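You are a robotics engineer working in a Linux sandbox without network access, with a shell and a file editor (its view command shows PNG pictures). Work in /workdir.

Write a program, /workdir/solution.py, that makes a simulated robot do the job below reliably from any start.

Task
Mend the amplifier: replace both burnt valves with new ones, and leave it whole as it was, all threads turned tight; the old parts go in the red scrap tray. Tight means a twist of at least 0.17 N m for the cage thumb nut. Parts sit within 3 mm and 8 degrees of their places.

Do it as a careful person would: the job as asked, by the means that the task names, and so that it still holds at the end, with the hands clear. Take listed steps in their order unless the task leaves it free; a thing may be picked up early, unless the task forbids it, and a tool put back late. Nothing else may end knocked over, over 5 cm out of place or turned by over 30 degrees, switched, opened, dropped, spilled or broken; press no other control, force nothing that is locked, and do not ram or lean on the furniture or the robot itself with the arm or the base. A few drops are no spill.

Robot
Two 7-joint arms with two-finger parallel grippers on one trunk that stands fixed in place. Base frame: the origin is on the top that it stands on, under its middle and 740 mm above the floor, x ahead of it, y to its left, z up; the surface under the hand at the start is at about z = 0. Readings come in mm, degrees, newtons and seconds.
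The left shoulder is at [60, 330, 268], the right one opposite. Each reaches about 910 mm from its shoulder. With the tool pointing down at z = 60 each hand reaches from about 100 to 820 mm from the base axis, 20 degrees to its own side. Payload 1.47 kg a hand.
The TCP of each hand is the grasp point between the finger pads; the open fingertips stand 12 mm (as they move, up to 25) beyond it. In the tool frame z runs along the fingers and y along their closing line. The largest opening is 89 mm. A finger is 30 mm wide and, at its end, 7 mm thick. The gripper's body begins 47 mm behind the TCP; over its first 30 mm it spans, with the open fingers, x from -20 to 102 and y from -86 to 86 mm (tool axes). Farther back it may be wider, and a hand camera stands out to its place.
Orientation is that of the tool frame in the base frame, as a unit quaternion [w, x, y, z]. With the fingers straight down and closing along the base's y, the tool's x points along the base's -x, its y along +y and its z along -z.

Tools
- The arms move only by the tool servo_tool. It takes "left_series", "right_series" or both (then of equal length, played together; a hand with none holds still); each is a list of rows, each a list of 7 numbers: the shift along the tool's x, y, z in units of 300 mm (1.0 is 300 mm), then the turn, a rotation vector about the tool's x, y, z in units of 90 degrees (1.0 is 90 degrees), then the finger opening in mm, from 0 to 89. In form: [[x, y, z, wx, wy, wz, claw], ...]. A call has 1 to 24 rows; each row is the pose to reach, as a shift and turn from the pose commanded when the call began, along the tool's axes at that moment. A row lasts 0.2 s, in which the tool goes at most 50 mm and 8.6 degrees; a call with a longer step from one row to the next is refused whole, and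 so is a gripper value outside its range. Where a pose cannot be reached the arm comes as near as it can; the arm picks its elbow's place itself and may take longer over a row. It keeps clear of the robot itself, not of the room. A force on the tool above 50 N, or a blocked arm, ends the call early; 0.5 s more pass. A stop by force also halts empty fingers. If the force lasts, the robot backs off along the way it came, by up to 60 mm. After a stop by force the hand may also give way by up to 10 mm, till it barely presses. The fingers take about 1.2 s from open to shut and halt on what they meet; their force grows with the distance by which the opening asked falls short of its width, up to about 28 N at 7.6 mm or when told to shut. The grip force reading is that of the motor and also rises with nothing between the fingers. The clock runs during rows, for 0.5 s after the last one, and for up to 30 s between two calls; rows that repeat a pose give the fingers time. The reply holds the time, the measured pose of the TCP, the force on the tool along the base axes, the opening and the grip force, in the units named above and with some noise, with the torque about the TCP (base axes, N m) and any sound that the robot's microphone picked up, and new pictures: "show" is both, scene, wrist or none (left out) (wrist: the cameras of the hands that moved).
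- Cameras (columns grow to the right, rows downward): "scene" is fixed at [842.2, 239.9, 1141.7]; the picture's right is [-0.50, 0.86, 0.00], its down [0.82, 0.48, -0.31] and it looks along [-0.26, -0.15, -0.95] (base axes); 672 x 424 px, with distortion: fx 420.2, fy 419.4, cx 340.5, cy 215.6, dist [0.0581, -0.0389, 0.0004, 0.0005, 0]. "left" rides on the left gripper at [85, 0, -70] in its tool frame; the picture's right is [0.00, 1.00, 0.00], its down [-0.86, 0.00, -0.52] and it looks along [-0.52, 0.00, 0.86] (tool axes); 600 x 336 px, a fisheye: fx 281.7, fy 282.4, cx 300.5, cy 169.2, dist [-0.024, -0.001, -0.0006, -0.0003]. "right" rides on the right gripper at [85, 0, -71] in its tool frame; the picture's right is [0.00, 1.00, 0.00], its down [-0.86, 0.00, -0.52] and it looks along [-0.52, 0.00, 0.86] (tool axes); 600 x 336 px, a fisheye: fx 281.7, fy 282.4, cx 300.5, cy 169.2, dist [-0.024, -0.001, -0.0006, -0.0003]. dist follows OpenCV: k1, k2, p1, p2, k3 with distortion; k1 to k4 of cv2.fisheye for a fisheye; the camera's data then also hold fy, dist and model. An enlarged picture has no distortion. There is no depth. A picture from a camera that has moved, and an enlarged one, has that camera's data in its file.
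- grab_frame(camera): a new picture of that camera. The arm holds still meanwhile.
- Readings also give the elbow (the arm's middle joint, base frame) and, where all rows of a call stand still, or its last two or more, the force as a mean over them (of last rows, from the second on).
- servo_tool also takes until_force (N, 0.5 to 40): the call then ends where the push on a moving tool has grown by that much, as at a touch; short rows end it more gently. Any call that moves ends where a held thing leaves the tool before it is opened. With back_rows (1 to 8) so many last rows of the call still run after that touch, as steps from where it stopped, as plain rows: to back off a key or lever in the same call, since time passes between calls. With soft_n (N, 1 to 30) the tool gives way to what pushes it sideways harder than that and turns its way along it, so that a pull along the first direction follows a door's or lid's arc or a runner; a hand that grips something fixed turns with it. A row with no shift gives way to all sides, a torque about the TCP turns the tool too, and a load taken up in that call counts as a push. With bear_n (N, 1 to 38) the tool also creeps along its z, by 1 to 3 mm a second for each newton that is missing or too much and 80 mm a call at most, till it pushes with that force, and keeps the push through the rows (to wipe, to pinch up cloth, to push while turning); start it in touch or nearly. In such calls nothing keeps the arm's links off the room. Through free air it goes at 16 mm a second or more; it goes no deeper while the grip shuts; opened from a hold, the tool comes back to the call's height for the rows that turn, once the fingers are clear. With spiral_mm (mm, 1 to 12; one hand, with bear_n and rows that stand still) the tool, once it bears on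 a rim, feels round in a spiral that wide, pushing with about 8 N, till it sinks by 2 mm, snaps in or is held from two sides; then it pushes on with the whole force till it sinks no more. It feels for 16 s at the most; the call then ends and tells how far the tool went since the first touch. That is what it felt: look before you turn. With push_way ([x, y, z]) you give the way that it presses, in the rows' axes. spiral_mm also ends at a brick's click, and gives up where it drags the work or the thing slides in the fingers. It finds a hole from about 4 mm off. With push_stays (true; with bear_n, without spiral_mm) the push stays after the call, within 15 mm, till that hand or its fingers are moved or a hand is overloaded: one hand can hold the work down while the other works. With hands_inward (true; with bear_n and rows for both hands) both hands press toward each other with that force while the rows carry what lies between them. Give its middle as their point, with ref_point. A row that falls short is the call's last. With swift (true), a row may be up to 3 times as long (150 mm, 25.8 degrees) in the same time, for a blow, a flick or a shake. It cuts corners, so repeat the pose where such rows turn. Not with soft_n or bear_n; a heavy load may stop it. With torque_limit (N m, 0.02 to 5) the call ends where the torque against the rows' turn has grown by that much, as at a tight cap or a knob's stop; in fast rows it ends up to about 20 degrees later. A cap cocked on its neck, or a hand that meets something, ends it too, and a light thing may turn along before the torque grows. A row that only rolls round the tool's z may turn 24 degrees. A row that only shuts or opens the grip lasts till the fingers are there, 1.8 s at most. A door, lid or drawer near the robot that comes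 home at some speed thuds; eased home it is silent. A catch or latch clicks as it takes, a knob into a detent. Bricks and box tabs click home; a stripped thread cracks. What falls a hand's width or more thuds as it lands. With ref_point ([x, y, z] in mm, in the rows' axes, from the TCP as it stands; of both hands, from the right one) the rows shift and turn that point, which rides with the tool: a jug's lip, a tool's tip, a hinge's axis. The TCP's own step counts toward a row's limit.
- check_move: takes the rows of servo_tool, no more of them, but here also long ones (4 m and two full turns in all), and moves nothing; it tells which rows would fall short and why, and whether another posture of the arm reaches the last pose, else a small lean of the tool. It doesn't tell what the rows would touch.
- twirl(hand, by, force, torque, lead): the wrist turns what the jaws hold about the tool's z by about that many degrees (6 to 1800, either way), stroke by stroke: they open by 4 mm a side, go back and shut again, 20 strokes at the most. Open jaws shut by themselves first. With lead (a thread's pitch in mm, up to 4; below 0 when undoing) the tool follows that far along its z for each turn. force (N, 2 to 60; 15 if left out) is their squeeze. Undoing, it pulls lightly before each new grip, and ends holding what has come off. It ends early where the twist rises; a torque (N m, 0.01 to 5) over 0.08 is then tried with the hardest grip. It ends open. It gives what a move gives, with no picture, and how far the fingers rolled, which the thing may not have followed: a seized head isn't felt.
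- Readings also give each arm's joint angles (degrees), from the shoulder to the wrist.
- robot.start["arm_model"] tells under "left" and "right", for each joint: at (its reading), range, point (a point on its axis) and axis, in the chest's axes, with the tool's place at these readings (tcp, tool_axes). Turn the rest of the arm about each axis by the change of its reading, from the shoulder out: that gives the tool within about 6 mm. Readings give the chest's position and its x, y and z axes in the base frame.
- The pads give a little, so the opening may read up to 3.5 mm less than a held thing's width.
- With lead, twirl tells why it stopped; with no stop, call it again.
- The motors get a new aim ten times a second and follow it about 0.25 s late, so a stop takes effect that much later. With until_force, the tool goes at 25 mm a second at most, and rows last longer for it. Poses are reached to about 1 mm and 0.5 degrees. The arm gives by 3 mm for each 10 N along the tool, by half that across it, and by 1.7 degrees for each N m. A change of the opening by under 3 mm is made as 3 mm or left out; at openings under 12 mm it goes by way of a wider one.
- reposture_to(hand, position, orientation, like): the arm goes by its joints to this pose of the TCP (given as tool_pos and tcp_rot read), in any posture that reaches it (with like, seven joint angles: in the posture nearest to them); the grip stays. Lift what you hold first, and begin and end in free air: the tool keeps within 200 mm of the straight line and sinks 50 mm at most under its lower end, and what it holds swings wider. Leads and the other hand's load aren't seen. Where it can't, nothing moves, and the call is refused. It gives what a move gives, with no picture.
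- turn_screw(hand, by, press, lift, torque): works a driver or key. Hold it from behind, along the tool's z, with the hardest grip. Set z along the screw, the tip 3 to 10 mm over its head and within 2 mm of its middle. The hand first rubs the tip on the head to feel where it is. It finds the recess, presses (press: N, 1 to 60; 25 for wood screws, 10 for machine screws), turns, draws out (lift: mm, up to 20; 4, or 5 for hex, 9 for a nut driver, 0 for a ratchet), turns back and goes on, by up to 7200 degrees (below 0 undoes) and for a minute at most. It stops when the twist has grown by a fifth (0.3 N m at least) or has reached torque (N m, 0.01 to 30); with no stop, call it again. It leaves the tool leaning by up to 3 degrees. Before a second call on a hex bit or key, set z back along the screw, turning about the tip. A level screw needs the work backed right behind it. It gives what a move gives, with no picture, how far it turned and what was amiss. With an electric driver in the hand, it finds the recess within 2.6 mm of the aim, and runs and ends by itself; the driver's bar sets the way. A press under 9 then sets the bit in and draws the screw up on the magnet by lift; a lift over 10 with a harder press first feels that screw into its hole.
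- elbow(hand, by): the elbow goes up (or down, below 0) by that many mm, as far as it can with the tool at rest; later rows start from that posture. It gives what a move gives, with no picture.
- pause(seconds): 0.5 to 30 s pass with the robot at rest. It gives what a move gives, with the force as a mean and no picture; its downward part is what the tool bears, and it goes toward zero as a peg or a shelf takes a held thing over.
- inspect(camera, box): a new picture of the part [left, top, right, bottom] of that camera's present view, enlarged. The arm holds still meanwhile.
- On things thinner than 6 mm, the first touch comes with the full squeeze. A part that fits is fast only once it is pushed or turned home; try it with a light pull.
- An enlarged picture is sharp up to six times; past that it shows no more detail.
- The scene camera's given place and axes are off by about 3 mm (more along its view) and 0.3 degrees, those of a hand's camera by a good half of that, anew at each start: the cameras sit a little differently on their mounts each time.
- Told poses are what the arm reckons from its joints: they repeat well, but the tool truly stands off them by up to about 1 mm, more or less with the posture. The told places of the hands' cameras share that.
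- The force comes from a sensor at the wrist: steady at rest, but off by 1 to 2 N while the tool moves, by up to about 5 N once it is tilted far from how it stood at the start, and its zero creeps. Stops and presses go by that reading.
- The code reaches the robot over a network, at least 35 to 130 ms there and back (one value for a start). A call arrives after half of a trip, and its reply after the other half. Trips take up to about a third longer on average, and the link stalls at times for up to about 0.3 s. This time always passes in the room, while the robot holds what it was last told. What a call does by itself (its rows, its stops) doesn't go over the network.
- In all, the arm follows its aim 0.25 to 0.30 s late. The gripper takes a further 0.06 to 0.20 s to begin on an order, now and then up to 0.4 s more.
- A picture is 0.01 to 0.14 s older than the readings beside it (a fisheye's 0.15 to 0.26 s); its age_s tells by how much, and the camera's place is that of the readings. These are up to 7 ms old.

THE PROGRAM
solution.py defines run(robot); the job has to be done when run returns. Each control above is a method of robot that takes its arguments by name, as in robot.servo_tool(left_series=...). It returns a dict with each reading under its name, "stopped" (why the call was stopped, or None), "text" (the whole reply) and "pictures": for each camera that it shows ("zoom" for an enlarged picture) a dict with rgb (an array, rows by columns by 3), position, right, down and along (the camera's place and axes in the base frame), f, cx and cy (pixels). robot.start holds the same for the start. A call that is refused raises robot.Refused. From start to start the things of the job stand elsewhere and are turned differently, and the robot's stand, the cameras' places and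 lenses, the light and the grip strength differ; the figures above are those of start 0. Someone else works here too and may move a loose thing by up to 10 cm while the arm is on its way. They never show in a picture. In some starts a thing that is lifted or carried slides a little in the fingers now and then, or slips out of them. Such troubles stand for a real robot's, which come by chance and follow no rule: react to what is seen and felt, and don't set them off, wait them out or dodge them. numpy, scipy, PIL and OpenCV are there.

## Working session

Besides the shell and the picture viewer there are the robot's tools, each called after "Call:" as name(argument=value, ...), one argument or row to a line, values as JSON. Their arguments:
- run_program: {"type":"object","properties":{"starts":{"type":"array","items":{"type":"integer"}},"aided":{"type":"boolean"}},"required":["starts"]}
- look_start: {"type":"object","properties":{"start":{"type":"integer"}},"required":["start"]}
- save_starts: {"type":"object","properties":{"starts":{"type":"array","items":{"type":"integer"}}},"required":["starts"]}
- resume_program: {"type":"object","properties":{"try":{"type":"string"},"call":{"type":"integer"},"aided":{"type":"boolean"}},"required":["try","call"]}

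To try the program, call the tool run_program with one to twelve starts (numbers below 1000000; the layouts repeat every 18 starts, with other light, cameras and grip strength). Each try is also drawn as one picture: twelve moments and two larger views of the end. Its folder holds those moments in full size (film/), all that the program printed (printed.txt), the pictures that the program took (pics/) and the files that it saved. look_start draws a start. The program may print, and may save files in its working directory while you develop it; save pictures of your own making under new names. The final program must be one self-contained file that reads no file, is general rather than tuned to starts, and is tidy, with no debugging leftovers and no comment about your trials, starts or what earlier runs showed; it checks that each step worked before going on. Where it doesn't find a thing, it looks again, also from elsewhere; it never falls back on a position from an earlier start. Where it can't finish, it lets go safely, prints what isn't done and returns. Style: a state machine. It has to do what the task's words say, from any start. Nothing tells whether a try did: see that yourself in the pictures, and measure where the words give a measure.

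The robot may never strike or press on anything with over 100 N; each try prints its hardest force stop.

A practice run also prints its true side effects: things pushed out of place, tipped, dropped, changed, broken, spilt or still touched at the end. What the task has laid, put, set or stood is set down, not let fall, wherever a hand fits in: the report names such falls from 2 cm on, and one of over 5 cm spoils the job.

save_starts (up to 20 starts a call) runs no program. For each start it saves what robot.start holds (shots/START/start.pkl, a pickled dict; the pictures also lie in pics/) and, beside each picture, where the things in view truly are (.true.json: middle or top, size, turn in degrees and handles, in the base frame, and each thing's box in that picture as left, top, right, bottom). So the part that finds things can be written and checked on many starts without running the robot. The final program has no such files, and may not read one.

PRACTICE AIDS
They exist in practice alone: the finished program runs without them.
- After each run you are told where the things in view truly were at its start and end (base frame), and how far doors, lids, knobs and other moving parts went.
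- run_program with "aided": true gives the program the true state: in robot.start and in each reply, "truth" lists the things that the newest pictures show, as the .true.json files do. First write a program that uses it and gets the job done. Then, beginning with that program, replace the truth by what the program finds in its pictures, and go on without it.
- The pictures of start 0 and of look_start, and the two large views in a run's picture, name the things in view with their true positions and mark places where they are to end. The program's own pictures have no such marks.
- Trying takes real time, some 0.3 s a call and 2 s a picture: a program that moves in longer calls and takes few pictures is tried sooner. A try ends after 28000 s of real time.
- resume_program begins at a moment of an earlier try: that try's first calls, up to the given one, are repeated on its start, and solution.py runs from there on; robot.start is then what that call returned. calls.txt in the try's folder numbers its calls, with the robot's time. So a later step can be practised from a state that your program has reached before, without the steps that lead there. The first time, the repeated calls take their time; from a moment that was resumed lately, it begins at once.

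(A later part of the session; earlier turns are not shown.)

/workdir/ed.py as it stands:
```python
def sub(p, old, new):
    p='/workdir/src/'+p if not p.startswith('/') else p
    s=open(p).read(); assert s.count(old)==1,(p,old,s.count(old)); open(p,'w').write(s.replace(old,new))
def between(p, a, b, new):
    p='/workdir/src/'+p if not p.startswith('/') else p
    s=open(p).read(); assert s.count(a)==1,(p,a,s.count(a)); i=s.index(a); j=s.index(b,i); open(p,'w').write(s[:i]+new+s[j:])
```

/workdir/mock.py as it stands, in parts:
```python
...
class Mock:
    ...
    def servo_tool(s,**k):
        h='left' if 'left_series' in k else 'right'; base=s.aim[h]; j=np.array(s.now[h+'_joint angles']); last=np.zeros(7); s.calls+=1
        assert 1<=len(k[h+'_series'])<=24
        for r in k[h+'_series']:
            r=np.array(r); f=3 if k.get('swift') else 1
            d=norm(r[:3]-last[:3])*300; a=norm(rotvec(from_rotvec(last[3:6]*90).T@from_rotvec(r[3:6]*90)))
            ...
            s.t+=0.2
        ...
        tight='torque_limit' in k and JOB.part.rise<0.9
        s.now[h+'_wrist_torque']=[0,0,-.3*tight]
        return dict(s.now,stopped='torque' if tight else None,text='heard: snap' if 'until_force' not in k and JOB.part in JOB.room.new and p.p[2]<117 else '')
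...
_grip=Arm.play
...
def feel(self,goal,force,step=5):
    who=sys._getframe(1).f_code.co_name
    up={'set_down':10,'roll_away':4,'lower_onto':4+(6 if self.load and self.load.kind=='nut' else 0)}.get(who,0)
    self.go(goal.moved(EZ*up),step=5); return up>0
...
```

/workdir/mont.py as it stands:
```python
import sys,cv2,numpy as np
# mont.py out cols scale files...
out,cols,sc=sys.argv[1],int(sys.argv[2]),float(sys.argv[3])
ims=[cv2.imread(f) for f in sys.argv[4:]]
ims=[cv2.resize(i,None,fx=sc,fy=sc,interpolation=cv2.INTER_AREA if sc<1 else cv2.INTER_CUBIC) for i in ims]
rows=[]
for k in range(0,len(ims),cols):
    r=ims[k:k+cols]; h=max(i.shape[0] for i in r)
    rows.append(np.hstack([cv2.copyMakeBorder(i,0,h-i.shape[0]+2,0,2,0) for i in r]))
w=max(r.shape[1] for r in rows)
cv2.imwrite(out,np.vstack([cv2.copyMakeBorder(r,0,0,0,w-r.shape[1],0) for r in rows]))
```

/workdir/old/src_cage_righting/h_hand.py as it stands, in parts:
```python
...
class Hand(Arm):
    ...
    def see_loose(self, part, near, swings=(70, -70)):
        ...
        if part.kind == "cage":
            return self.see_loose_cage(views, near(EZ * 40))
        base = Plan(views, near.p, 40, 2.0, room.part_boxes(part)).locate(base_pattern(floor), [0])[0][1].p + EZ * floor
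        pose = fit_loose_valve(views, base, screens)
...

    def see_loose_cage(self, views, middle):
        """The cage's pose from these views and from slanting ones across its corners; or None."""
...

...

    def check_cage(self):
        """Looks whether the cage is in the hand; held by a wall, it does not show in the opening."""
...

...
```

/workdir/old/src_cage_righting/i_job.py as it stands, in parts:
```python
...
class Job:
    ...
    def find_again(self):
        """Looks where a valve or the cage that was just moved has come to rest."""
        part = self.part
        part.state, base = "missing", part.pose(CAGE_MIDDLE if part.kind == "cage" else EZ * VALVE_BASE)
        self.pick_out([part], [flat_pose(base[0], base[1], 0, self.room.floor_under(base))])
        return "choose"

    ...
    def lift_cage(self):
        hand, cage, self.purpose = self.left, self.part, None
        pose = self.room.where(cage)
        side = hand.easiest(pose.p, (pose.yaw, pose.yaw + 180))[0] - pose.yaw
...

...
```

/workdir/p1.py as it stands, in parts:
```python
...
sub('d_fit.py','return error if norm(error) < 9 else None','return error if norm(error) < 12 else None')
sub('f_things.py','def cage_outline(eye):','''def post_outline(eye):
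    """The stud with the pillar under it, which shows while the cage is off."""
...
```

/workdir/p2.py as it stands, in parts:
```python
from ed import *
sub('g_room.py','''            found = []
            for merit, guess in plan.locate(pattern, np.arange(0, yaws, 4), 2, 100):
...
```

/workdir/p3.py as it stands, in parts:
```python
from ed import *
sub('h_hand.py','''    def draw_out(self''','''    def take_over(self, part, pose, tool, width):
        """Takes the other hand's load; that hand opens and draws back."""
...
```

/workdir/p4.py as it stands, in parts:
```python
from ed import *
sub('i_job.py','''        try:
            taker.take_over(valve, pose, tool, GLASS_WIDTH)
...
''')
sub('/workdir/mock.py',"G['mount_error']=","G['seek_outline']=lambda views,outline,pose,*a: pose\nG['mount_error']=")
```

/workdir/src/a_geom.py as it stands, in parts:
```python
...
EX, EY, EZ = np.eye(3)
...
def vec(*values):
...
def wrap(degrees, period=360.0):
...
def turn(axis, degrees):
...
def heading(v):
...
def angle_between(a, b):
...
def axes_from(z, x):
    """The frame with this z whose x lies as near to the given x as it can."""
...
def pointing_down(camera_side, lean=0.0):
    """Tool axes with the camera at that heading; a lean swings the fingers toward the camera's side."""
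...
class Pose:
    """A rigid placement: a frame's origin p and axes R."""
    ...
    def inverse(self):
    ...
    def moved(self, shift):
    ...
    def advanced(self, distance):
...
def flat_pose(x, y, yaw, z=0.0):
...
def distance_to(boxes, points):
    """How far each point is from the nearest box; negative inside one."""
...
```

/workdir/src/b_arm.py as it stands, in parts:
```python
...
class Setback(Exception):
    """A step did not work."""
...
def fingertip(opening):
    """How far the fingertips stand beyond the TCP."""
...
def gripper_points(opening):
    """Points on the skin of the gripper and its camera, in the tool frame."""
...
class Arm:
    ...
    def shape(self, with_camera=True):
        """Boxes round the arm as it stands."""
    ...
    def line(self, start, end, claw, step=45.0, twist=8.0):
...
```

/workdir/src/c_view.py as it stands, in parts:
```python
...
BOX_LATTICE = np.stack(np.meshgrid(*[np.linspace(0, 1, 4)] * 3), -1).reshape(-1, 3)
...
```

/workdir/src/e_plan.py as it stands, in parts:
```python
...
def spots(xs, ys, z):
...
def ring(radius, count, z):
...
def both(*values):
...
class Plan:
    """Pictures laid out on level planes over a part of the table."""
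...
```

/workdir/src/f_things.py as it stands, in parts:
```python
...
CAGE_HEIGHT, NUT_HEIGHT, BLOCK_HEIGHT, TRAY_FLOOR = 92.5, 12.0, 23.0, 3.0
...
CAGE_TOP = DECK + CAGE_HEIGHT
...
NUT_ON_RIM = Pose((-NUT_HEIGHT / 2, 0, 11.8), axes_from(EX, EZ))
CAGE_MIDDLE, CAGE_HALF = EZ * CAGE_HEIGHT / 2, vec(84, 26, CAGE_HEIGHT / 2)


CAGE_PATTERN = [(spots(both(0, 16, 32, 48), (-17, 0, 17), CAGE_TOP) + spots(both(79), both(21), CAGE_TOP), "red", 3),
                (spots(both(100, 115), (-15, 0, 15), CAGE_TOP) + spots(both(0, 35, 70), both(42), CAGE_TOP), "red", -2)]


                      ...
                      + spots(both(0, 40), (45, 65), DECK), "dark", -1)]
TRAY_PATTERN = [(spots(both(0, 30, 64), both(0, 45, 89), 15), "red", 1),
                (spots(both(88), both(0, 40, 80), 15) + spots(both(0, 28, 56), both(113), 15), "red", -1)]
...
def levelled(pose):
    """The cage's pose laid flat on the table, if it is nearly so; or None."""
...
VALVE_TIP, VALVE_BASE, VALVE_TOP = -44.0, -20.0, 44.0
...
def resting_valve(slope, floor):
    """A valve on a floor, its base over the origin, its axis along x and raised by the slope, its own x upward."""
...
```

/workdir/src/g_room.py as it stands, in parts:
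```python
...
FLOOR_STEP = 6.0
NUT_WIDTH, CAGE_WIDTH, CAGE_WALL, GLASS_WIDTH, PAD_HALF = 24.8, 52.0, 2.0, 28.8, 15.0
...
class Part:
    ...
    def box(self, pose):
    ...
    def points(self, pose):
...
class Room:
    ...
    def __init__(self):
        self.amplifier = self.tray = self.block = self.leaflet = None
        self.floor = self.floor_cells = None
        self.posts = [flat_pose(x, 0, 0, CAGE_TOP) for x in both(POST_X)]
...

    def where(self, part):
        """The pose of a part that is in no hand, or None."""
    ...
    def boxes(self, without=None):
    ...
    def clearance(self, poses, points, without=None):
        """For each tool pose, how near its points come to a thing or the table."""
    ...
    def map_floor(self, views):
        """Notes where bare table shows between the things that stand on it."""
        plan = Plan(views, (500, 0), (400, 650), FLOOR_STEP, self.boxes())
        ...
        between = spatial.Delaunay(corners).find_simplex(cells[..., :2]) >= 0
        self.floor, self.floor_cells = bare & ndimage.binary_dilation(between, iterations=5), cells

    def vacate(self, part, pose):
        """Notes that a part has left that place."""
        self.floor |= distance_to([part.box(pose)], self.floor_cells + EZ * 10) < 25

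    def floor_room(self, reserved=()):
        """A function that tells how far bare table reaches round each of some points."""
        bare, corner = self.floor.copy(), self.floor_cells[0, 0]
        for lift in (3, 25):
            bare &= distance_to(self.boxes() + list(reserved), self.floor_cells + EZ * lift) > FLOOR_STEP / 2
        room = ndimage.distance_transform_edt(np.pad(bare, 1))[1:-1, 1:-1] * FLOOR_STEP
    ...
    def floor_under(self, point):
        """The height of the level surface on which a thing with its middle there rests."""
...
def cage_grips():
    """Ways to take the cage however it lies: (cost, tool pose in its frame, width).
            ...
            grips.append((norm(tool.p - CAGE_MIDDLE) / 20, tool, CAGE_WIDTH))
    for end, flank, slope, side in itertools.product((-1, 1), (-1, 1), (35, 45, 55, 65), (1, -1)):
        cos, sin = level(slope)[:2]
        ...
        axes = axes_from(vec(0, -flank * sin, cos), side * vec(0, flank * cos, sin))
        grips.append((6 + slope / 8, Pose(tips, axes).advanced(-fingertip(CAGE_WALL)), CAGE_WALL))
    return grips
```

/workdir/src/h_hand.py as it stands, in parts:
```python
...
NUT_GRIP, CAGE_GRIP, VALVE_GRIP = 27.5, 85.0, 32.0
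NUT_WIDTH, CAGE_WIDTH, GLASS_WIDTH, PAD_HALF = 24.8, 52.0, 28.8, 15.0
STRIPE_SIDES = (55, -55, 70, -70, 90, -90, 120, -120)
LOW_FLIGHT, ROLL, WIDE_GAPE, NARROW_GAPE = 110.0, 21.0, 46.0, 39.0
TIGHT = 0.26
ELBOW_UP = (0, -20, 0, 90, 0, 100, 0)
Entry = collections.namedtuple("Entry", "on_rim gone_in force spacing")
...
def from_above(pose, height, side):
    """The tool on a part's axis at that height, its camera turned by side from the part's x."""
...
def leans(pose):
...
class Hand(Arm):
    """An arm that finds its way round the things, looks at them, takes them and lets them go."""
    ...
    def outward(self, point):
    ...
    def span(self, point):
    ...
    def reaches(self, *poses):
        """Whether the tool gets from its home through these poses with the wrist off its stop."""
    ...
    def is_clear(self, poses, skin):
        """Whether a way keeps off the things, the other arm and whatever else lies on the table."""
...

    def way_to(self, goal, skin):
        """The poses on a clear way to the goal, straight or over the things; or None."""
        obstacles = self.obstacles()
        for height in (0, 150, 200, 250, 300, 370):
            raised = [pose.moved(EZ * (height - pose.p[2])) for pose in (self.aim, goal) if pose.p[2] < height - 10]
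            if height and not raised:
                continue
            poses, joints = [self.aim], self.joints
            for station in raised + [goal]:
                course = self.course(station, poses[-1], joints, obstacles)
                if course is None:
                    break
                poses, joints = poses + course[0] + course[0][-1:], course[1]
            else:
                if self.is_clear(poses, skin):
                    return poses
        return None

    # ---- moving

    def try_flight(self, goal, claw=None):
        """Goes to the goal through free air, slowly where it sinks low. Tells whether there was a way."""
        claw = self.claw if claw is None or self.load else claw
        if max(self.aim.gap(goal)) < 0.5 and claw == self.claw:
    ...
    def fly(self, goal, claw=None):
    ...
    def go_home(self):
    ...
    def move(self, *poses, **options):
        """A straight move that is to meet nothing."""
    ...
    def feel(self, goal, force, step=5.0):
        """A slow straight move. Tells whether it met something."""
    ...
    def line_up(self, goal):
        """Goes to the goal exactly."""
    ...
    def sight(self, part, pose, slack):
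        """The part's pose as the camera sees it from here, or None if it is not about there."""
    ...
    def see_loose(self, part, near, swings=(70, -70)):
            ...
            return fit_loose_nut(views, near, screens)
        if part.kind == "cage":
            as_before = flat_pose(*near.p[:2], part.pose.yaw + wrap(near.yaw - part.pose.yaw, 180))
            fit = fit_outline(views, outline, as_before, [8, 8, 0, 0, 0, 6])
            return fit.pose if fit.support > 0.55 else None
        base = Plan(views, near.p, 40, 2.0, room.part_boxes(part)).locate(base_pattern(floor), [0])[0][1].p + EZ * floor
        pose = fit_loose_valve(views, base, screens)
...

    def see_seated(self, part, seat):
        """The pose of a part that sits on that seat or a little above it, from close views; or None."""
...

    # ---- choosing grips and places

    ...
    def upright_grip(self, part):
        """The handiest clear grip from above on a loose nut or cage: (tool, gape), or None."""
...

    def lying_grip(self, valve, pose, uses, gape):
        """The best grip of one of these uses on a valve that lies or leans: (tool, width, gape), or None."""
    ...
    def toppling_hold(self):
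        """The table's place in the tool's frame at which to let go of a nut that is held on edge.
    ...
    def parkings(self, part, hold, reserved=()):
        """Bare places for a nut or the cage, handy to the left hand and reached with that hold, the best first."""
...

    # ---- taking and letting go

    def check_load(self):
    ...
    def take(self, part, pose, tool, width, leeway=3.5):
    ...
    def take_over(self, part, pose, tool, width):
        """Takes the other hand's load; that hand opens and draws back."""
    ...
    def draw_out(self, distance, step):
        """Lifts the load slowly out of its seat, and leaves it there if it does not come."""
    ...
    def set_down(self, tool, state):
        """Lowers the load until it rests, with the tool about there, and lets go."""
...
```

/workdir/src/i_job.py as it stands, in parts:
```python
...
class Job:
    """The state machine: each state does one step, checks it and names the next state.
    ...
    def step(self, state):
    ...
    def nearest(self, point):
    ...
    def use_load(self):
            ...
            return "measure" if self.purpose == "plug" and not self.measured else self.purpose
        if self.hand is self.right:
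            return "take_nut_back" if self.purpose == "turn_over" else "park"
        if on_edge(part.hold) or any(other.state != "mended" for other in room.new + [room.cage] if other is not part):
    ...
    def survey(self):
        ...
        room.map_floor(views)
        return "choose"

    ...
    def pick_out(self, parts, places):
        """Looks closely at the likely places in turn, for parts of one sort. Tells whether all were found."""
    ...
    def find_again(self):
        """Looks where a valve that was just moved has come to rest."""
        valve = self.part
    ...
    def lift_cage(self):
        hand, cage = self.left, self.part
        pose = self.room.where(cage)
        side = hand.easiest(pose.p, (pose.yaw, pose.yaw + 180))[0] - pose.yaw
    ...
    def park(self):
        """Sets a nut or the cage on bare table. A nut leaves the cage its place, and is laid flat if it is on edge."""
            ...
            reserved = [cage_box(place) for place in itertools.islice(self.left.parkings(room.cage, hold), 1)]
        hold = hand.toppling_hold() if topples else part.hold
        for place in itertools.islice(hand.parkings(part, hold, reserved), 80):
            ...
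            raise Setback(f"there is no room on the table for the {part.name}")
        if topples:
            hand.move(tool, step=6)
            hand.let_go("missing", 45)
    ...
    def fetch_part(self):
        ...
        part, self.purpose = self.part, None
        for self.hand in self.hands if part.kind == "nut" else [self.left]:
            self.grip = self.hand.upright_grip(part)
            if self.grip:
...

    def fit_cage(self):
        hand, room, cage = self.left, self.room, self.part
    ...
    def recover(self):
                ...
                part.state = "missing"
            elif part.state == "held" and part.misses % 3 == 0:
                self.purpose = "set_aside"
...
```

```bash
cd /workdir; python3 - <<'EOF'
from ed import *
old=open('old/src_cage_righting/h_hand.py').read()
sub('f_things.py','''vec(84, 26, CAGE_HEIGHT / 2)


CAGE_PATTERN = [(spots(both(0, 16, 32, 48), (-17, 0, 17), CAGE_TOP) + spots(both(79), both(21), CAGE_TOP), "red", 3),
                (spots(both(100, 115), (-15, 0, 15), CAGE_TOP) + spots(both(0, 35, 70), both(42), CAGE_TOP), "red", -2)]
''','''vec(84, 26, CAGE_HEIGHT / 2)
''')
sub('f_things.py','''TRAY_PATTERN = [''','''CAGE_PATTERN = [(spots(both(0, 16, 32, 48), (-17, 0, 17), CAGE_TOP) + spots(both(79), both(21), CAGE_TOP), "red", 3),
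                (spots(both(100, 115), (-15, 0, 15), CAGE_TOP) + spots(both(0, 35, 70), both(42), CAGE_TOP), "red", -2)]
TRAY_PATTERN = [''')
sub('g_room.py','''    def floor_room(self, reserved=()):''','''    def floor_room(self, reserved=(), without=None):''')
sub('g_room.py','''distance_to(self.boxes() + list(reserved), self.floor_cells''','''distance_to(self.boxes(without) + list(reserved), self.floor_cells''')
sub('g_room.py','''(35, 45, 55, 65), (1, -1))''','''(35, 42, 50), (1, -1))''')
sub('g_room.py','''        grips.append((6 + slope / 8, Pose(tips, axes).advanced(-fingertip(CAGE_WALL)), CAGE_WALL))
    return grips
''','''        grips.append((6 + slope / 8, Pose(tips, axes).advanced(-fingertip(CAGE_WALL)), CAGE_WALL))
    return grips


def can_stand(grip):
    """Whether the cage can be set down upright with the tool so on it."""
    return grip.R[2, 2] < -0.85
''')
sub('h_hand.py','''NUT_WIDTH, CAGE_WIDTH, GLASS_WIDTH, PAD_HALF = 24.8, 52.0, 28.8, 15.0
''','')
sub('h_hand.py','''ELBOW_UP = ''','''SIDESTEPS = ring(90, 8, 25)
ELBOW_UP = ''')
between('h_hand.py','    def way_to(self, goal, skin):','    # ---- moving','''    def way_to(self, goal, skin):
        """The poses on a clear way to the goal, straight or over the things; or None.

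        The way home may begin with a step aside."""
        obstacles = self.obstacles()
        detours = [[]] + [[self.aim.moved(step)] for step in SIDESTEPS if goal is self.home]
        for detour, height in itertools.product(detours, (0, 150, 200, 250, 300, 370)):
            ends = (detour or [self.aim]) + [goal]
            raised = [pose.moved(EZ * (height - pose.p[2])) for pose in ends if pose.p[2] < height - 10]
            if height and not raised:
                continue
            poses, joints = [self.aim], self.joints
            for station in detour + raised + [goal]:
                course = self.course(station, poses[-1], joints, obstacles)
                if course is None:
                    break
                poses, joints = poses + course[0] + course[0][-1:], course[1]
            else:
                if self.is_clear(poses, skin):
                    return poses
        return None

''')
between('h_hand.py','''            as_before = flat_pose(*near.p[:2]''','''        base = Plan(views, near.p''','''            return self.see_loose_cage(views, near(EZ * 40))
''')
a=old.index('    def see_loose_cage'); b=old.index('    def see_seated')
sub('h_hand.py','    def see_seated',old[a:b]+'    def see_seated')
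a=old.index('    def check_cage'); b=old.index('    # ---- choosing grips')
sub('h_hand.py','    # ---- choosing grips',old[a:b]+'    # ---- choosing grips')
sub('h_hand.py','''    def lying_grip(self''','''    def cage_grip(self, pose):
        """A clear grip on the cage in that pose, to stand it up or to pass it on: (tool, width), or None."""
        room, ranks = self.room, []
        for cost, grip, width in cage_grips():
            tool = pose * grip
            slant, askew = angle_between(tool.R[:, 2], -EZ), abs(wrap(tool.yaw - self.outward(tool.p)))
            if slant < 60 and self.span(tool.p) < 780:
                ranks.append((cost + (slant / 40) ** 2 + askew / 120 - 6 * can_stand(grip), len(ranks), grip, width))
        for _, _, grip, width in sorted(ranks):
            way = [(pose * grip).advanced(-back) for back in (60, 30, 0)]
            if (room.clearance(way, gripper_points(width + 20), room.cage).min() > 3
                    and self.reaches(way[0], way[-1], way[-1].moved(EZ * 50))
                    and (can_stand(grip) or self.cage_handover(grip, width))):
                return way[-1], width
        return None

    def cage_handover(self, grip, width):
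        """The pose in which to offer the cage that is held so, and the other hand's grip on its top; or None."""
        skin, way = spatial.cKDTree(grip(gripper_points(width + 23))), 1 if self.side == "right" else -1
        for _, other, _ in sorted(cage_grips(), key=lambda option: option[0]):
            mine, theirs = grip.R[:, 2], other.R[:, 2]
            if (can_stand(other) and 60 < angle_between(mine, theirs) < 152
                    and skin.query(other(gripper_points(89)))[0].min() > 25):
                level_vee = Pose(CAGE_MIDDLE, axes_from(-mine - theirs, mine - theirs)).inverse()
                for x, swing in itertools.product((540, 620), (90, 70, 110)):
                    pose = flat_pose(x, 0, swing * way, 310) * level_vee
                    if self.reaches(pose * grip) and self.other.reaches((pose * other).advanced(-70), pose * other):
                        return pose, other
        return None

    def dragging_stroke(self):
        """How open fingertips on the cage slide it to where a hand can take it: the tool's poses, or None."""
        room, cage, options = self.room, self.room.cage, []
        pose, middle, floor_room = cage.pose, cage.pose(CAGE_MIDDLE), room.floor_room(without=cage)
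        if not levelled(pose) or abs(pose.R[2, 0]) > 0.5:
            return None
        press = Pose(middle * (1, 1, 2), pointing_down(pose.yaw + 90)).advanced(-fingertip(89))
        for x, y, yaw in itertools.product(range(-180, 181, 30), range(-180, 181, 30), range(-180, 181, 30)):
            shifts = [flat_pose(*(middle[:2] + share * vec(x, y)), share * yaw) * flat_pose(*-middle[:2], 0)
                      for share in np.linspace(0, 1, 10)]
            rooms = floor_room(np.array([cage.points(shift * pose) for shift in shifts])).min(1)
            if math.hypot(x, y) < 200 and rooms[-1] > 12 and rooms.min() >= min(12, rooms[0]):
                options.append((math.hypot(x, y) + abs(yaw) - 3 * min(rooms[-1], 50), len(options), shifts))
        for _, _, shifts in sorted(options)[:150]:
            gaps = room.clearance([shift * pose.moved(EZ * 12) for shift in shifts], cage.points(flat_pose(0, 0, 0)), cage)
            for side in (0, 180) if gaps.min() >= min(8, gaps[0] - 1) else ():
                tools = [shift * press * flat_pose(0, 0, side) for shift in shifts]
                if (room.clearance(tools, gripper_points(89), cage).min() > 8
                        and self.reaches(tools[0].moved(EZ * 40), *tools)
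                        and any(hand.cage_grip(shifts[-1] * pose) for hand in (self, self.other))):
                    return tools
        return None

    def lying_grip(self''')
sub('h_hand.py','''    # ---- taking and letting go
''','''    def fly_to_parking(self, hold, reserved=()):
        """Brings the load, held so, over a bare place, and returns the tool's pose in which it would rest there."""
        for place in itertools.islice(self.parkings(self.load, hold, reserved), 80):
            tool = place * hold.inverse()
            if self.try_flight(tool.moved(EZ * 30)):
                return tool
        self.go_home()
        raise Setback(f"there is no room on the table for the {self.load.name}")

    # ---- taking and letting go
''')
between('i_job.py','''        hold = hand.toppling_hold() if topples else part.hold''','''        if topples:
            hand.move(tool, step=6)''','''        tool = hand.fly_to_parking(hand.toppling_hold() if topples else part.hold, reserved)
''')
sub('i_job.py','''        if self.hand is self.right:
            return "take_nut_back"''','''        if part is room.cage and self.purpose:
            return self.purpose
        if self.hand is self.right:
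            return "take_nut_back"''')
between('i_job.py','''        """Looks where a valve that was just moved''','''        return "choose"''','''        """Looks where a valve or the cage that was just moved has come to rest."""
        part = self.part
        part.state, base = "missing", part.pose(CAGE_MIDDLE if part.kind == "cage" else EZ * VALVE_BASE)
        self.pick_out([part], [flat_pose(base[0], base[1], 0, self.room.floor_under(base))])
''')
sub('i_job.py','''        hand, cage = self.left, self.part
        pose = self.room.where(cage)''','''        hand, cage, self.purpose = self.left, self.part, None
        pose = self.room.where(cage)''')
sub('i_job.py','''        for self.hand in self.hands if part.kind == "nut" else [self.left]:
''','''        if part.kind == "cage":
            self.hand, self.grip = self.left, not leans(part.pose) and self.left.upright_grip(part)
            return "lift_part" if self.grip else "rescue_cage"
        for self.hand in self.hands:
''')
sub('i_job.py','''    def fit_cage(self):''','''    def rescue_cage(self):
        """Takes a cage that has tumbled, or stands out of the left hand's way, wherever it can be held."""
        cage = self.part
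        if self.visits["rescue_cage"] > 12:
            return "give_up"
        for self.hand in self.nearest(cage.pose.p):
            grip = self.hand.cage_grip(cage.pose)
            if grip:
                break
        else:
            return "drag_cage"
        hand, (tool, width) = self.hand, grip
        hand.other.go_home()
        hand.fly(tool.advanced(-60), width + 20)
        hand.take(cage, cage.pose, tool, width)
        self.purpose = "stand_cage" if can_stand(cage.hold.inverse()) else "pass_cage"
        hand.draw_out(50, 8)
        return "choose"

    def drag_cage(self):
        """Slides the cage over the table under the fingertips."""
        cage = self.part
        self.room.vacate(cage, cage.pose)
        for self.hand in self.nearest(cage.pose.p):
            tools = self.hand.dragging_stroke()
            if tools:
                break
        else:
            raise Setback("the cage lies where no hand can take it")
        hand = self.hand
        hand.other.go_home()
        hand.fly(tools[0].moved(EZ * 40), 89)
        hand.line_up(tools[0].moved(EZ * 12))
        if not hand.feel(tools[0].moved(-EZ * 8), 2, 3):
            raise Setback("the fingertips do not meet the cage")
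        start = hand.aim
        ways = [hand.line(a, b, 89, 12, 8.4) for a, b in zip(tools[::3], tools[3::3])]
        hand.play([(start, 89)] * 3 + [(pose.moved(start.p - tools[0].p), 89) for way in ways for pose, _ in way],
                  bear_n=12)
        cage.pose = hand.aim * start.inverse() * cage.pose
        hand.move(hand.aim.moved(EZ * 15), hand.aim.moved(EZ * 50), step=8)
        return "find_again"

    def pass_cage(self):
        """One hand holds the cage out; the other takes it by its top."""
        giver, taker, cage = self.hand, self.hand.other, self.part
        plan = giver.cage_handover(cage.hold.inverse(), cage.width)
        if plan is None:
            raise Setback("the other hand cannot take the cage over")
        pose, grip = plan
        taker.go_home()
        giver.fly(pose * cage.hold.inverse())
        giver.check_cage()
        taker.fly((pose * grip).advanced(-70), 80)
        pose = taker.sight(cage, pose, [5, 5, 5, 4, 4, 4]) or pose
        taker.take_over(cage, pose, pose * grip, CAGE_WIDTH)
        self.purpose = "stand_cage"
        giver.go_home()
        return "choose"

    def stand_cage(self):
        self.hand.set_down(self.hand.fly_to_parking(self.part.hold), "loose")
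        return "find_again"

    def fit_cage(self):''')
sub('i_job.py','''            elif part.state == "held" and part.misses % 3 == 0:''','''            elif part.state == "held" and part.kind != "cage" and part.misses % 3 == 0:''')
EOF
grep -n "def ring" -A4 src/*.py | head; grep -n "BOX_LATTICE =" src/*.py
python3 - <<'EOF'
import re
s=open('/workdir/mock.py').read()
s=s.replace("s.now[h+'_wrist_torque']=[0,0,-.3*tight]","s.twisted=tight or getattr(s,'twisted',False) and r[6]<11.5\n        s.now[h+'_wrist_torque']=[0,0,.3*s.twisted]")
s=s.replace("'roll_away':4,","'roll_away':4,'drag_cage':8,")
open('/workdir/mock.py','w').write(s)
EOF
cat > m9.py <<'EOF'
"""Mock of the cage's rescue from tipped poses: args n,rest,seed"""
import mock
from mock import *
Hand.check_cage=lambda self: None
def play(self,steps,**k):
    if steps and steps[-1][1]<11.5 and not self.link.robot.width[self.side] and getattr(self,'_w',0)!=CAGE_WALL: self.link.robot.width[self.side]=24.8
    return mock._grip(self,steps,**k)
Hand.play=play
RESTS=[Pose((np.abs(R[2])@CAGE_HALF)*EZ-R@CAGE_MIDDLE,R) for R in (np.eye(3),turn(EY,90),turn(EX,180),turn(EX,90))]
def trial(n,k,seed):
    np.random.seed(n); robot=Mock(n); mock.JOB=job=Job(robot); room=job.room
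    job.step('survey'); job.measured=True; job.right.camera.error=vec(.01,0,0)
    for p in room.burnt: p.state,p.pose='scrapped',room.tray*resting_valve(-2,TRAY_FLOOR)
    for p,s in zip(room.new,[b.seat for b in room.burnt]): p.state,p.seat='mended',s
    cage=room.cage; cage.state='missing'
    for p in room.nuts: p.state='lost'
    hold=from_above(flat_pose(0,0,0),CAGE_GRIP,0).inverse(); park=next(job.left.parkings(cage,hold)); rng=np.random.default_rng(seed+100*n)
    lat=np.array(spots(np.linspace(-84,84,15),np.linspace(-26,26,5),10)+spots(np.linspace(-84,84,15),np.linspace(-26,26,5),46)+spots(np.linspace(-84,84,15),np.linspace(-26,26,5),92))
    while True:
        c=room.amplifier.p+rng.uniform(.3,1.1)*(park.p-room.amplifier.p)+rng.normal(0,55,3)
        place=flat_pose(c[0],c[1],rng.uniform(0,360))
        if distance_to(room.boxes(),(place*RESTS[k])(lat)).min()>1: break
    cage.state,cage.pose='loose',place*RESTS[k]
    state='choose'; seq=[]; t0=time.time()
    while state and state not in('finish',):
        t1=time.time()
        if state not in('choose',): seq.append(state)
        s=state; state=job.step(state)
        if s=='rescue_cage' and state=='choose': seq[-1]+=f'({job.hand.side[0]},{cage.width or 0:.0f})'
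        if s=='drag_cage': seq[-1]+=f'{job.hand.side[0]}{cage.pose(CAGE_MIDDLE)[:2].round()}{heading(-cage.pose.R[:,2]):.0f}'
        if time.time()-t1>8: seq[-1]+=f'<{time.time()-t1:.0f}s>'
        if job.setbacks: break
    print(f'{n},{k},{seed}',place.p[:2].round(),round(heading(-(place*RESTS[k]).R[:,2])),'OK' if not job.setbacks else 'FAIL',f'{time.time()-t0:.0f}s',' '.join(x for x in seq if x not in('use_load','fetch_part','find_again','lift_part','check_seat')),robot.worst[:2],flush=True)
if __name__=='__main__':
    for a in sys.argv[1:]: trial(*map(int,a.split(',')))
EOF
export OMP_NUM_THREADS=1; nproc; (timeout 500 python3 m9.py 0,3,0 1,3,0 2,3,0 3,3,0 4,3,0 5,3,0 > m_a.txt 2>&1 &  timeout 500 python3 m9.py 6,3,0 7,3,0 8,3,0 9,3,0 10,3,0 11,3,0 > m_b.txt 2>&1; wait); cat m_a.txt m_b.txt | cut -c1-220
```

```text
src/e_plan.py:26:def ring(radius, count, z):
src/e_plan.py-27-    return [(*(radius * level(k * 360 / count))[:2], z) for k in range(count)]
src/e_plan.py-28-
src/e_plan.py-29-
src/e_plan.py-30-def both(*values):
src/c_view.py:3:BOX_LATTICE = np.stack(np.meshgrid(*[np.linspace(0, 1, 4)] * 3), -1).reshape(-1, 3)
1
0,3,0 [442. 487.] 26 OK 1s rescue_cage(l,2) pass_cage stand_cage fit_cage []
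1,3,0 [463. 245.] -54 OK 4s rescue_cage drag_cagel[463. 305.]-54 rescue_cage(r,2) pass_cage stand_cage fit_cage []
2,3,0 [427. -18.] -153 OK 6s rescue_cage drag_cager[ 427. -198.]117 rescue_cage(r,2) pass_cage stand_cage fit_cage []
drag_cage: the cage lies where no hand can take it
3,3,0 [630. 218.] 3 FAIL 3s rescue_cage drag_cager[630. 218.]3 []
4,3,0 [198. 246.] 16 OK 6s rescue_cage(l,2) pass_cage stand_cage fit_cage []
5,3,0 [394. 107.] 164 OK 4s rescue_cage drag_cagel[454. 287.]-136 rescue_cage(l,2) pass_cage stand_cage fit_cage []
6,3,0 [414. 125.] -15 OK 12s rescue_cage drag_cager[354. 275.]45<10s> rescue_cage(l,2) pass_cage stand_cage fit_cage []
7,3,0 [ 446. -104.] -92 OK 1s rescue_cage(r,2) pass_cage stand_cage rescue_cage(r,52) stand_cage fit_cage []
8,3,0 [274. 399.] -140 OK 7s rescue_cage drag_cagel[334. 309.]-50 rescue_cage(r,2) pass_cage stand_cage fit_cage []
9,3,0 [ 398. -152.] -52 OK 2s rescue_cage(r,2) pass_cage stand_cage fit_cage []
10,3,0 [ 296. -158.] 96 OK 4s rescue_cage drag_cager[ 326. -218.]66 rescue_cage(l,2) pass_cage stand_cage fit_cage []
drag_cage: the cage lies where no hand can take it
11,3,0 [645. 187.] -164 FAIL 3s rescue_cage drag_cager[645. 187.]-164 []
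```

```bash
cd /workdir; export OMP_NUM_THREADS=1; cat > t58.py <<'EOF'
import m9,mock,sys
from m9 import *
def pic(job,name):
    room=job.room; fr=room.floor_room(without=room.cage); v=fr(room.floor_cells)
    im=np.clip(v*3,0,255).astype(np.uint8); im=cv2.cvtColor(cv2.resize(im,None,fx=4,fy=4,interpolation=0),cv2.COLOR_GRAY2BGR); c0=room.floor_cells[0,0]
    for b in room.boxes():
        p=b[0](b[1]+(b[2]-b[1])*BOX_LATTICE); h=cv2.convexHull(((p-c0)[:,1::-1]/6*4).astype(np.int32)); cv2.polylines(im,[h],True,(0,0,255))
    cv2.imwrite(name,im[::-1,::-1])
_d=Job.drag_cage
def d(self):
    try: return _d(self)
    except Setback: pic(self,f'v/drag_{A[0]}.png'); print(self.room.amplifier.p,self.room.amplifier.yaw,self.room.tray.p); raise
Job.drag_cage=d
for a in sys.argv[1:]:
    A=list(map(int,a.split(','))); trial(*A)
EOF
python3 t58.py 3,3,0 11,3,0; python3 mont.py v/m.png 2 0.7 v/drag_3.png v/drag_11.png
```

```text
[489.  57.   0.] 112.0 [616. 396.   0.]
drag_cage: the cage lies where no hand can take it
3,3,0 [630. 218.] 3 FAIL 4s rescue_cage drag_cager[630. 218.]3 []
[469.  80.   0.] 92.0 [586. 384.   0.]
drag_cage: the cage lies where no hand can take it
11,3,0 [645. 187.] -164 FAIL 2s rescue_cage drag_cager[645. 187.]-164 []
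```

View /workdir/v/m.png

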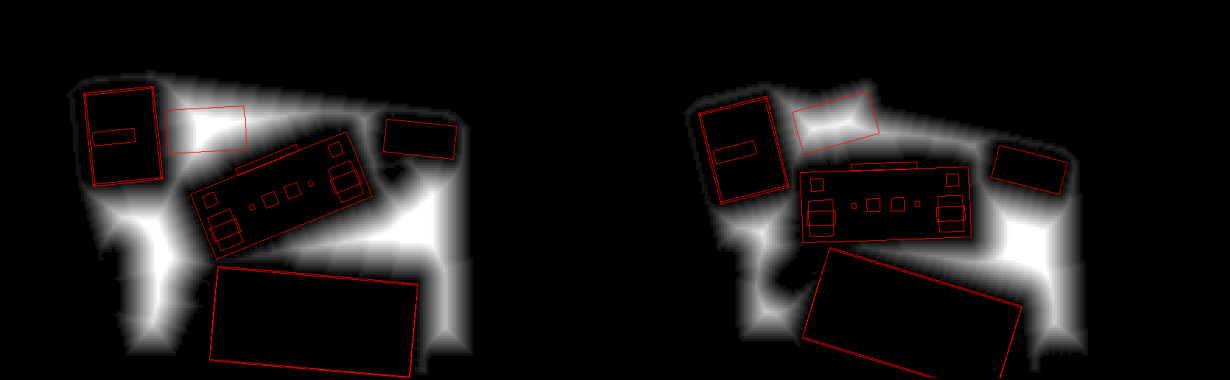

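```bash
cd /workdir; export OMP_NUM_THREADS=1; python3 - <<'EOF'
from ed import *
sub('g_room.py','self.floor = self.floor_cells = None','self.floor = self.floor_cells = self.outlying = None')
sub('g_room.py','''        """Notes where bare table shows between the things that stand on it."""''','''        """Notes where bare table shows, and how far each place lies outside the ring of things that stand on it."""''')
sub('g_room.py','''        self.floor, self.floor_cells = bare & ndimage.binary_dilation(between, iterations=5), cells
''','''        self.floor, self.floor_cells = bare, cells
        self.outlying = ndimage.distance_transform_cdt(~between, "taxicab") * FLOOR_STEP
''')
sub('g_room.py','''        self.floor |= distance_to([part.box(pose)], self.floor_cells + EZ * 10) < 25
''','''        place = distance_to([part.box(pose)], self.floor_cells + EZ * 10) < 25
        self.floor[place], self.outlying[place] = True, 0
''')
sub('g_room.py','''def floor_room(self, reserved=(), without=None):''','''def floor_room(self, reserved=(), without=None, outlying=30):''')
sub('g_room.py','''bare, corner = self.floor.copy(), ''','''bare, corner = self.floor & (self.outlying <= outlying), ''')
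sub('h_hand.py','room.floor_room(without=cage)','room.floor_room((), cage, 100)')
EOF
timeout 570 python3 m9.py 3,3,0 11,3,0 $(for n in $(seq 0 17); do echo $n,3,1; done) $(for n in 0 2 4 6 8 10; do echo $n,2,2 $((n+1)),1,2 $((n+7)),0,3; done) 2>&1 | sed 's/rescue_cage/R/g; s/pass_cage/P/g; s/stand_cage/S/g; s/drag_cage/D/g' | cut -c1-150
```

```text
3,3,0 [630. 218.] 3 OK 4s R Dl[660. 188.]63 R(l,2) P S fit_cage []
fit_cage: the left hand finds no way to [469.  80. 257.]
11,3,0 [645. 187.] -164 FAIL 7s R Dl[675. 217.]-164 R(l,2) P S fit_cage []
0,3,1 [428. 461.] 76 OK 2s R(l,2) P S fit_cage []
1,3,1 [462. 243.] 146 OK 1s R(l,2) P S fit_cage []
2,3,1 [385.  56.] 16 OK 4s R Dl[ 445. -124.]16 R(r,2) P S fit_cage []
3,3,1 [657. 155.] 15 OK 7s R Dl[627. 185.]45 R(l,2) P S fit_cage []
4,3,1 [336. 266.] 58 OK 4s R(l,2) P S fit_cage []
D: the cage lies where no hand can take it
5,3,1 [429. 137.] 172 FAIL 4s R Dr[429. 137.]172 []
6,3,1 [447.  18.] -1 OK 5s R Dl[ 447. -102.]-1 R(r,2) P S fit_cage []
R: the right hand finds no way to [ 451. -223.   67.]
7,3,1 [446. -92.] -157 FAIL 2s R Dr[446. -92.]-127 R []
8,3,1 [305. 333.] 177 OK 4s R Dl[305. 333.]117 R(l,2) P S fit_cage []
9,3,1 [ 338. -172.] -59 OK 1s R(r,2) P S fit_cage []
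10,3,1 [ 354. -172.] 117 OK 4s R Dr[ 354. -262.]117 R(r,2) P S fit_cage []
R: the right hand finds no way to [642. 106.  81.]
11,3,1 [727. 290.] -30 FAIL 2s R Dl[667. 230.]-60 R []
12,3,1 [ 356. -171.] 155 OK 3s R Dr[ 416. -171.]155 R(r,2) P S fit_cage []
D: the cage lies where no hand can take it
13,3,1 [413.  84.] 165 FAIL 3s R Dr[413.  84.]165 []
14,3,1 [448. 159.] -10 OK 5s R Dl[478. 219.]-40 R(r,2) P S fit_cage []
15,3,1 [481. 123.] -84 OK 1s R(l,2) P S fit_cage []
16,3,1 [453. -75.] -126 OK 1s R(r,2) P S fit_cage []
17,3,1 [464. 105.] -166 OK 4s R Dl[464. -45.]164 R(r,2) P S fit_cage []
0,2,2 [427. 428.] -33 OK 1s R(l,52) P S fit_cage []
1,1,2 [539. 266.] -93 OK 1s R(l,52) S fit_cage []
7,0,3 [ 465. -109.] -180 OK 0s fit_cage []
2,2,2 [441.   1.] -162 OK 1s R(l,52) P S fit_cage []
3,1,2 [629. 148.] 176 OK 1s R(l,52) P S fit_cage []
9,0,3 [ 364. -162.] -180 OK 1s fit_cage []
4,2,2 [308. 266.] -65 OK 2s R(l,52) P S fit_cage []
5,1,2 [400.  66.] -27 OK 2s R(l,52) P S fit_cage []
11,0,3 [634. 134.] -180 OK 0s fit_cage []
6,2,2 [433. -59.] 151 OK 1s R(r,52) P S fit_cage []
7,1,2 [393. -18.] -159 OK 2s R(r,52) P S R(r,52) S fit_cage []
13,0,3 [421.  32.] -180 OK 0s fit_cage []
8,2,2 [291. 290.] 23 OK 2s R(l,52) P S fit_cage []
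9,1,2 [ 321. -293.] 14 OK 2s R(r,52) P S fit_cage []
15,0,3 [452.  51.] -180 OK 0s fit_cage []
10,2,2 [ 424. -180.] -125 OK 2s R(r,52) P S fit_cage []
fit_cage: the left hand finds no way to [469.  80. 257.]
11,1,2 [647.  78.] -21 FAIL 4s R(l,52) P S fit_cage []
17,0,3 [485. 251.] -180 OK 0s fit_cage []
```

```bash
cd /workdir; export OMP_NUM_THREADS=1; cat > t59.py <<'EOF'
import m9,mock,sys
from m9 import *
_f=Hand.fly
def fly(h,goal,claw=None):
    try: return _f(h,goal,claw)
    except Setback:
        skin=h.skin(max(claw or 0,h.claw) if not h.load else 0); obstacles=h.obstacles(); print('from',h.aim.p.round(),round(h.aim.yaw),h.joints.round(),'goal yaw',round(goal.yaw),goal.R[:,2].round(2))
        for height in (0,150,200,250,300,370):
            raised=[pose.moved(EZ*(height-pose.p[2])) for pose in (h.aim,goal) if pose.p[2]<height-10]
            poses,joints=[h.aim],h.joints
            for station in raised+[goal]:
                c=h.course(station,poses[-1],joints,obstacles)
                if c is None: why=f'course to {station.p.round()} fails; without obstacles: {h.course(station,poses[-1],joints) is not None}'; break
                poses,joints=poses+c[0]+c[0][-1:],c[1]
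            else:
                other=h.other.shape(); world=np.array([p(skin) for p in poses])
                why=f'other {distance_to(other,world).min():.0f} room {h.room.clearance(poses,skin).round()[-9:]} h {world[...,2].min(1).round()[-9:]}'
            print(height,why)
        raise
Hand.fly=fly
for a in sys.argv[1:]: trial(*map(int,a.split(',')))
EOF
python3 t59.py 11,1,2 7,3,1 11,3,1 2>&1 | cut -c1-200;  python3 t58.py 5,3,1 13,3,1 >/dev/null; python3 mont.py v/m.png 2 0.6 v/drag_5.png v/drag_13.png
```

```text
from [ 278. -270.  123.] 15 [73. 39. -5. 80.  3. 62. 83.] goal yaw 92 [-0. -0. -1.]
0 other 64 room [26. -7. -5. 10.  4. 15.  6. 22. 22.] h [ 78.  92. 105. 118. 132. 145. 159. 172. 172.]
150 other 61 room [26.  4.  9. 12. 12. 15.  8. 22. 22.] h [ 97. 108. 119. 129. 140. 151. 161. 172. 172.]
200 other 16 room [44. 33. 30. 30. 13. 11. 13. 22. 22.] h [128. 134. 140. 147. 153. 159. 166. 172. 172.]
250 other -27 room [62. 64. 58. 34. 21. 20. 18. 22. 22.] h [167. 167. 168. 169. 170. 170. 171. 172. 172.]
300 other -27 room [98. 69. 63. 63. 62. 63. 63. 22. 22.] h [215. 215. 215. 215. 215. 215. 215. 172. 172.]
370 course to [ 278. -270.  370.] fails; without obstacles: False
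fit_cage: the left hand finds no way to [469.  80. 257.]
11,1,2 [647.  78.] -21 FAIL 5s rescue_cage(l,52) pass_cage stand_cage fit_cage []
from [ 420. -380.  360.] 0 [  2. -22.  -8. 117.  -3.  85.  -5.] goal yaw 53 [ 0.49  0.65 -0.57]
0 course to [ 451. -223.   67.] fails; without obstacles: False
150 course to [ 451. -223.  150.] fails; without obstacles: False
200 course to [ 451. -223.  200.] fails; without obstacles: False
250 course to [ 451. -223.   67.] fails; without obstacles: False
300 course to [ 451. -223.   67.] fails; without obstacles: False
370 course to [ 451. -223.   67.] fails; without obstacles: False
rescue_cage: the right hand finds no way to [ 451. -223.   67.]
7,3,1 [446. -92.] -157 FAIL 2s rescue_cage drag_cager[446. -92.]-127 rescue_cage []
from [ 420. -380.  360.] 0 [  0. -22.  -6. 117.  -2.  85.  -6.] goal yaw 120 [-0.32  0.56 -0.77]
0 other 288 room [106.  78.  56.  44.  60.  61.  59.  28.  28.] h [188. 168. 147. 127. 108.  88.  70.  52.  52.]
150 course to [642. 106. 150.] fails; without obstacles: False
200 course to [642. 106. 200.] fails; without obstacles: False
250 course to [642. 106. 250.] fails; without obstacles: False
300 course to [642. 106. 300.] fails; without obstacles: False
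370 course to [642. 106. 370.] fails; without obstacles: False
rescue_cage: the right hand finds no way to [642. 106.  81.]
11,3,1 [727. 290.] -30 FAIL 3s rescue_cage drag_cagel[667. 230.]-60 rescue_cage []
```

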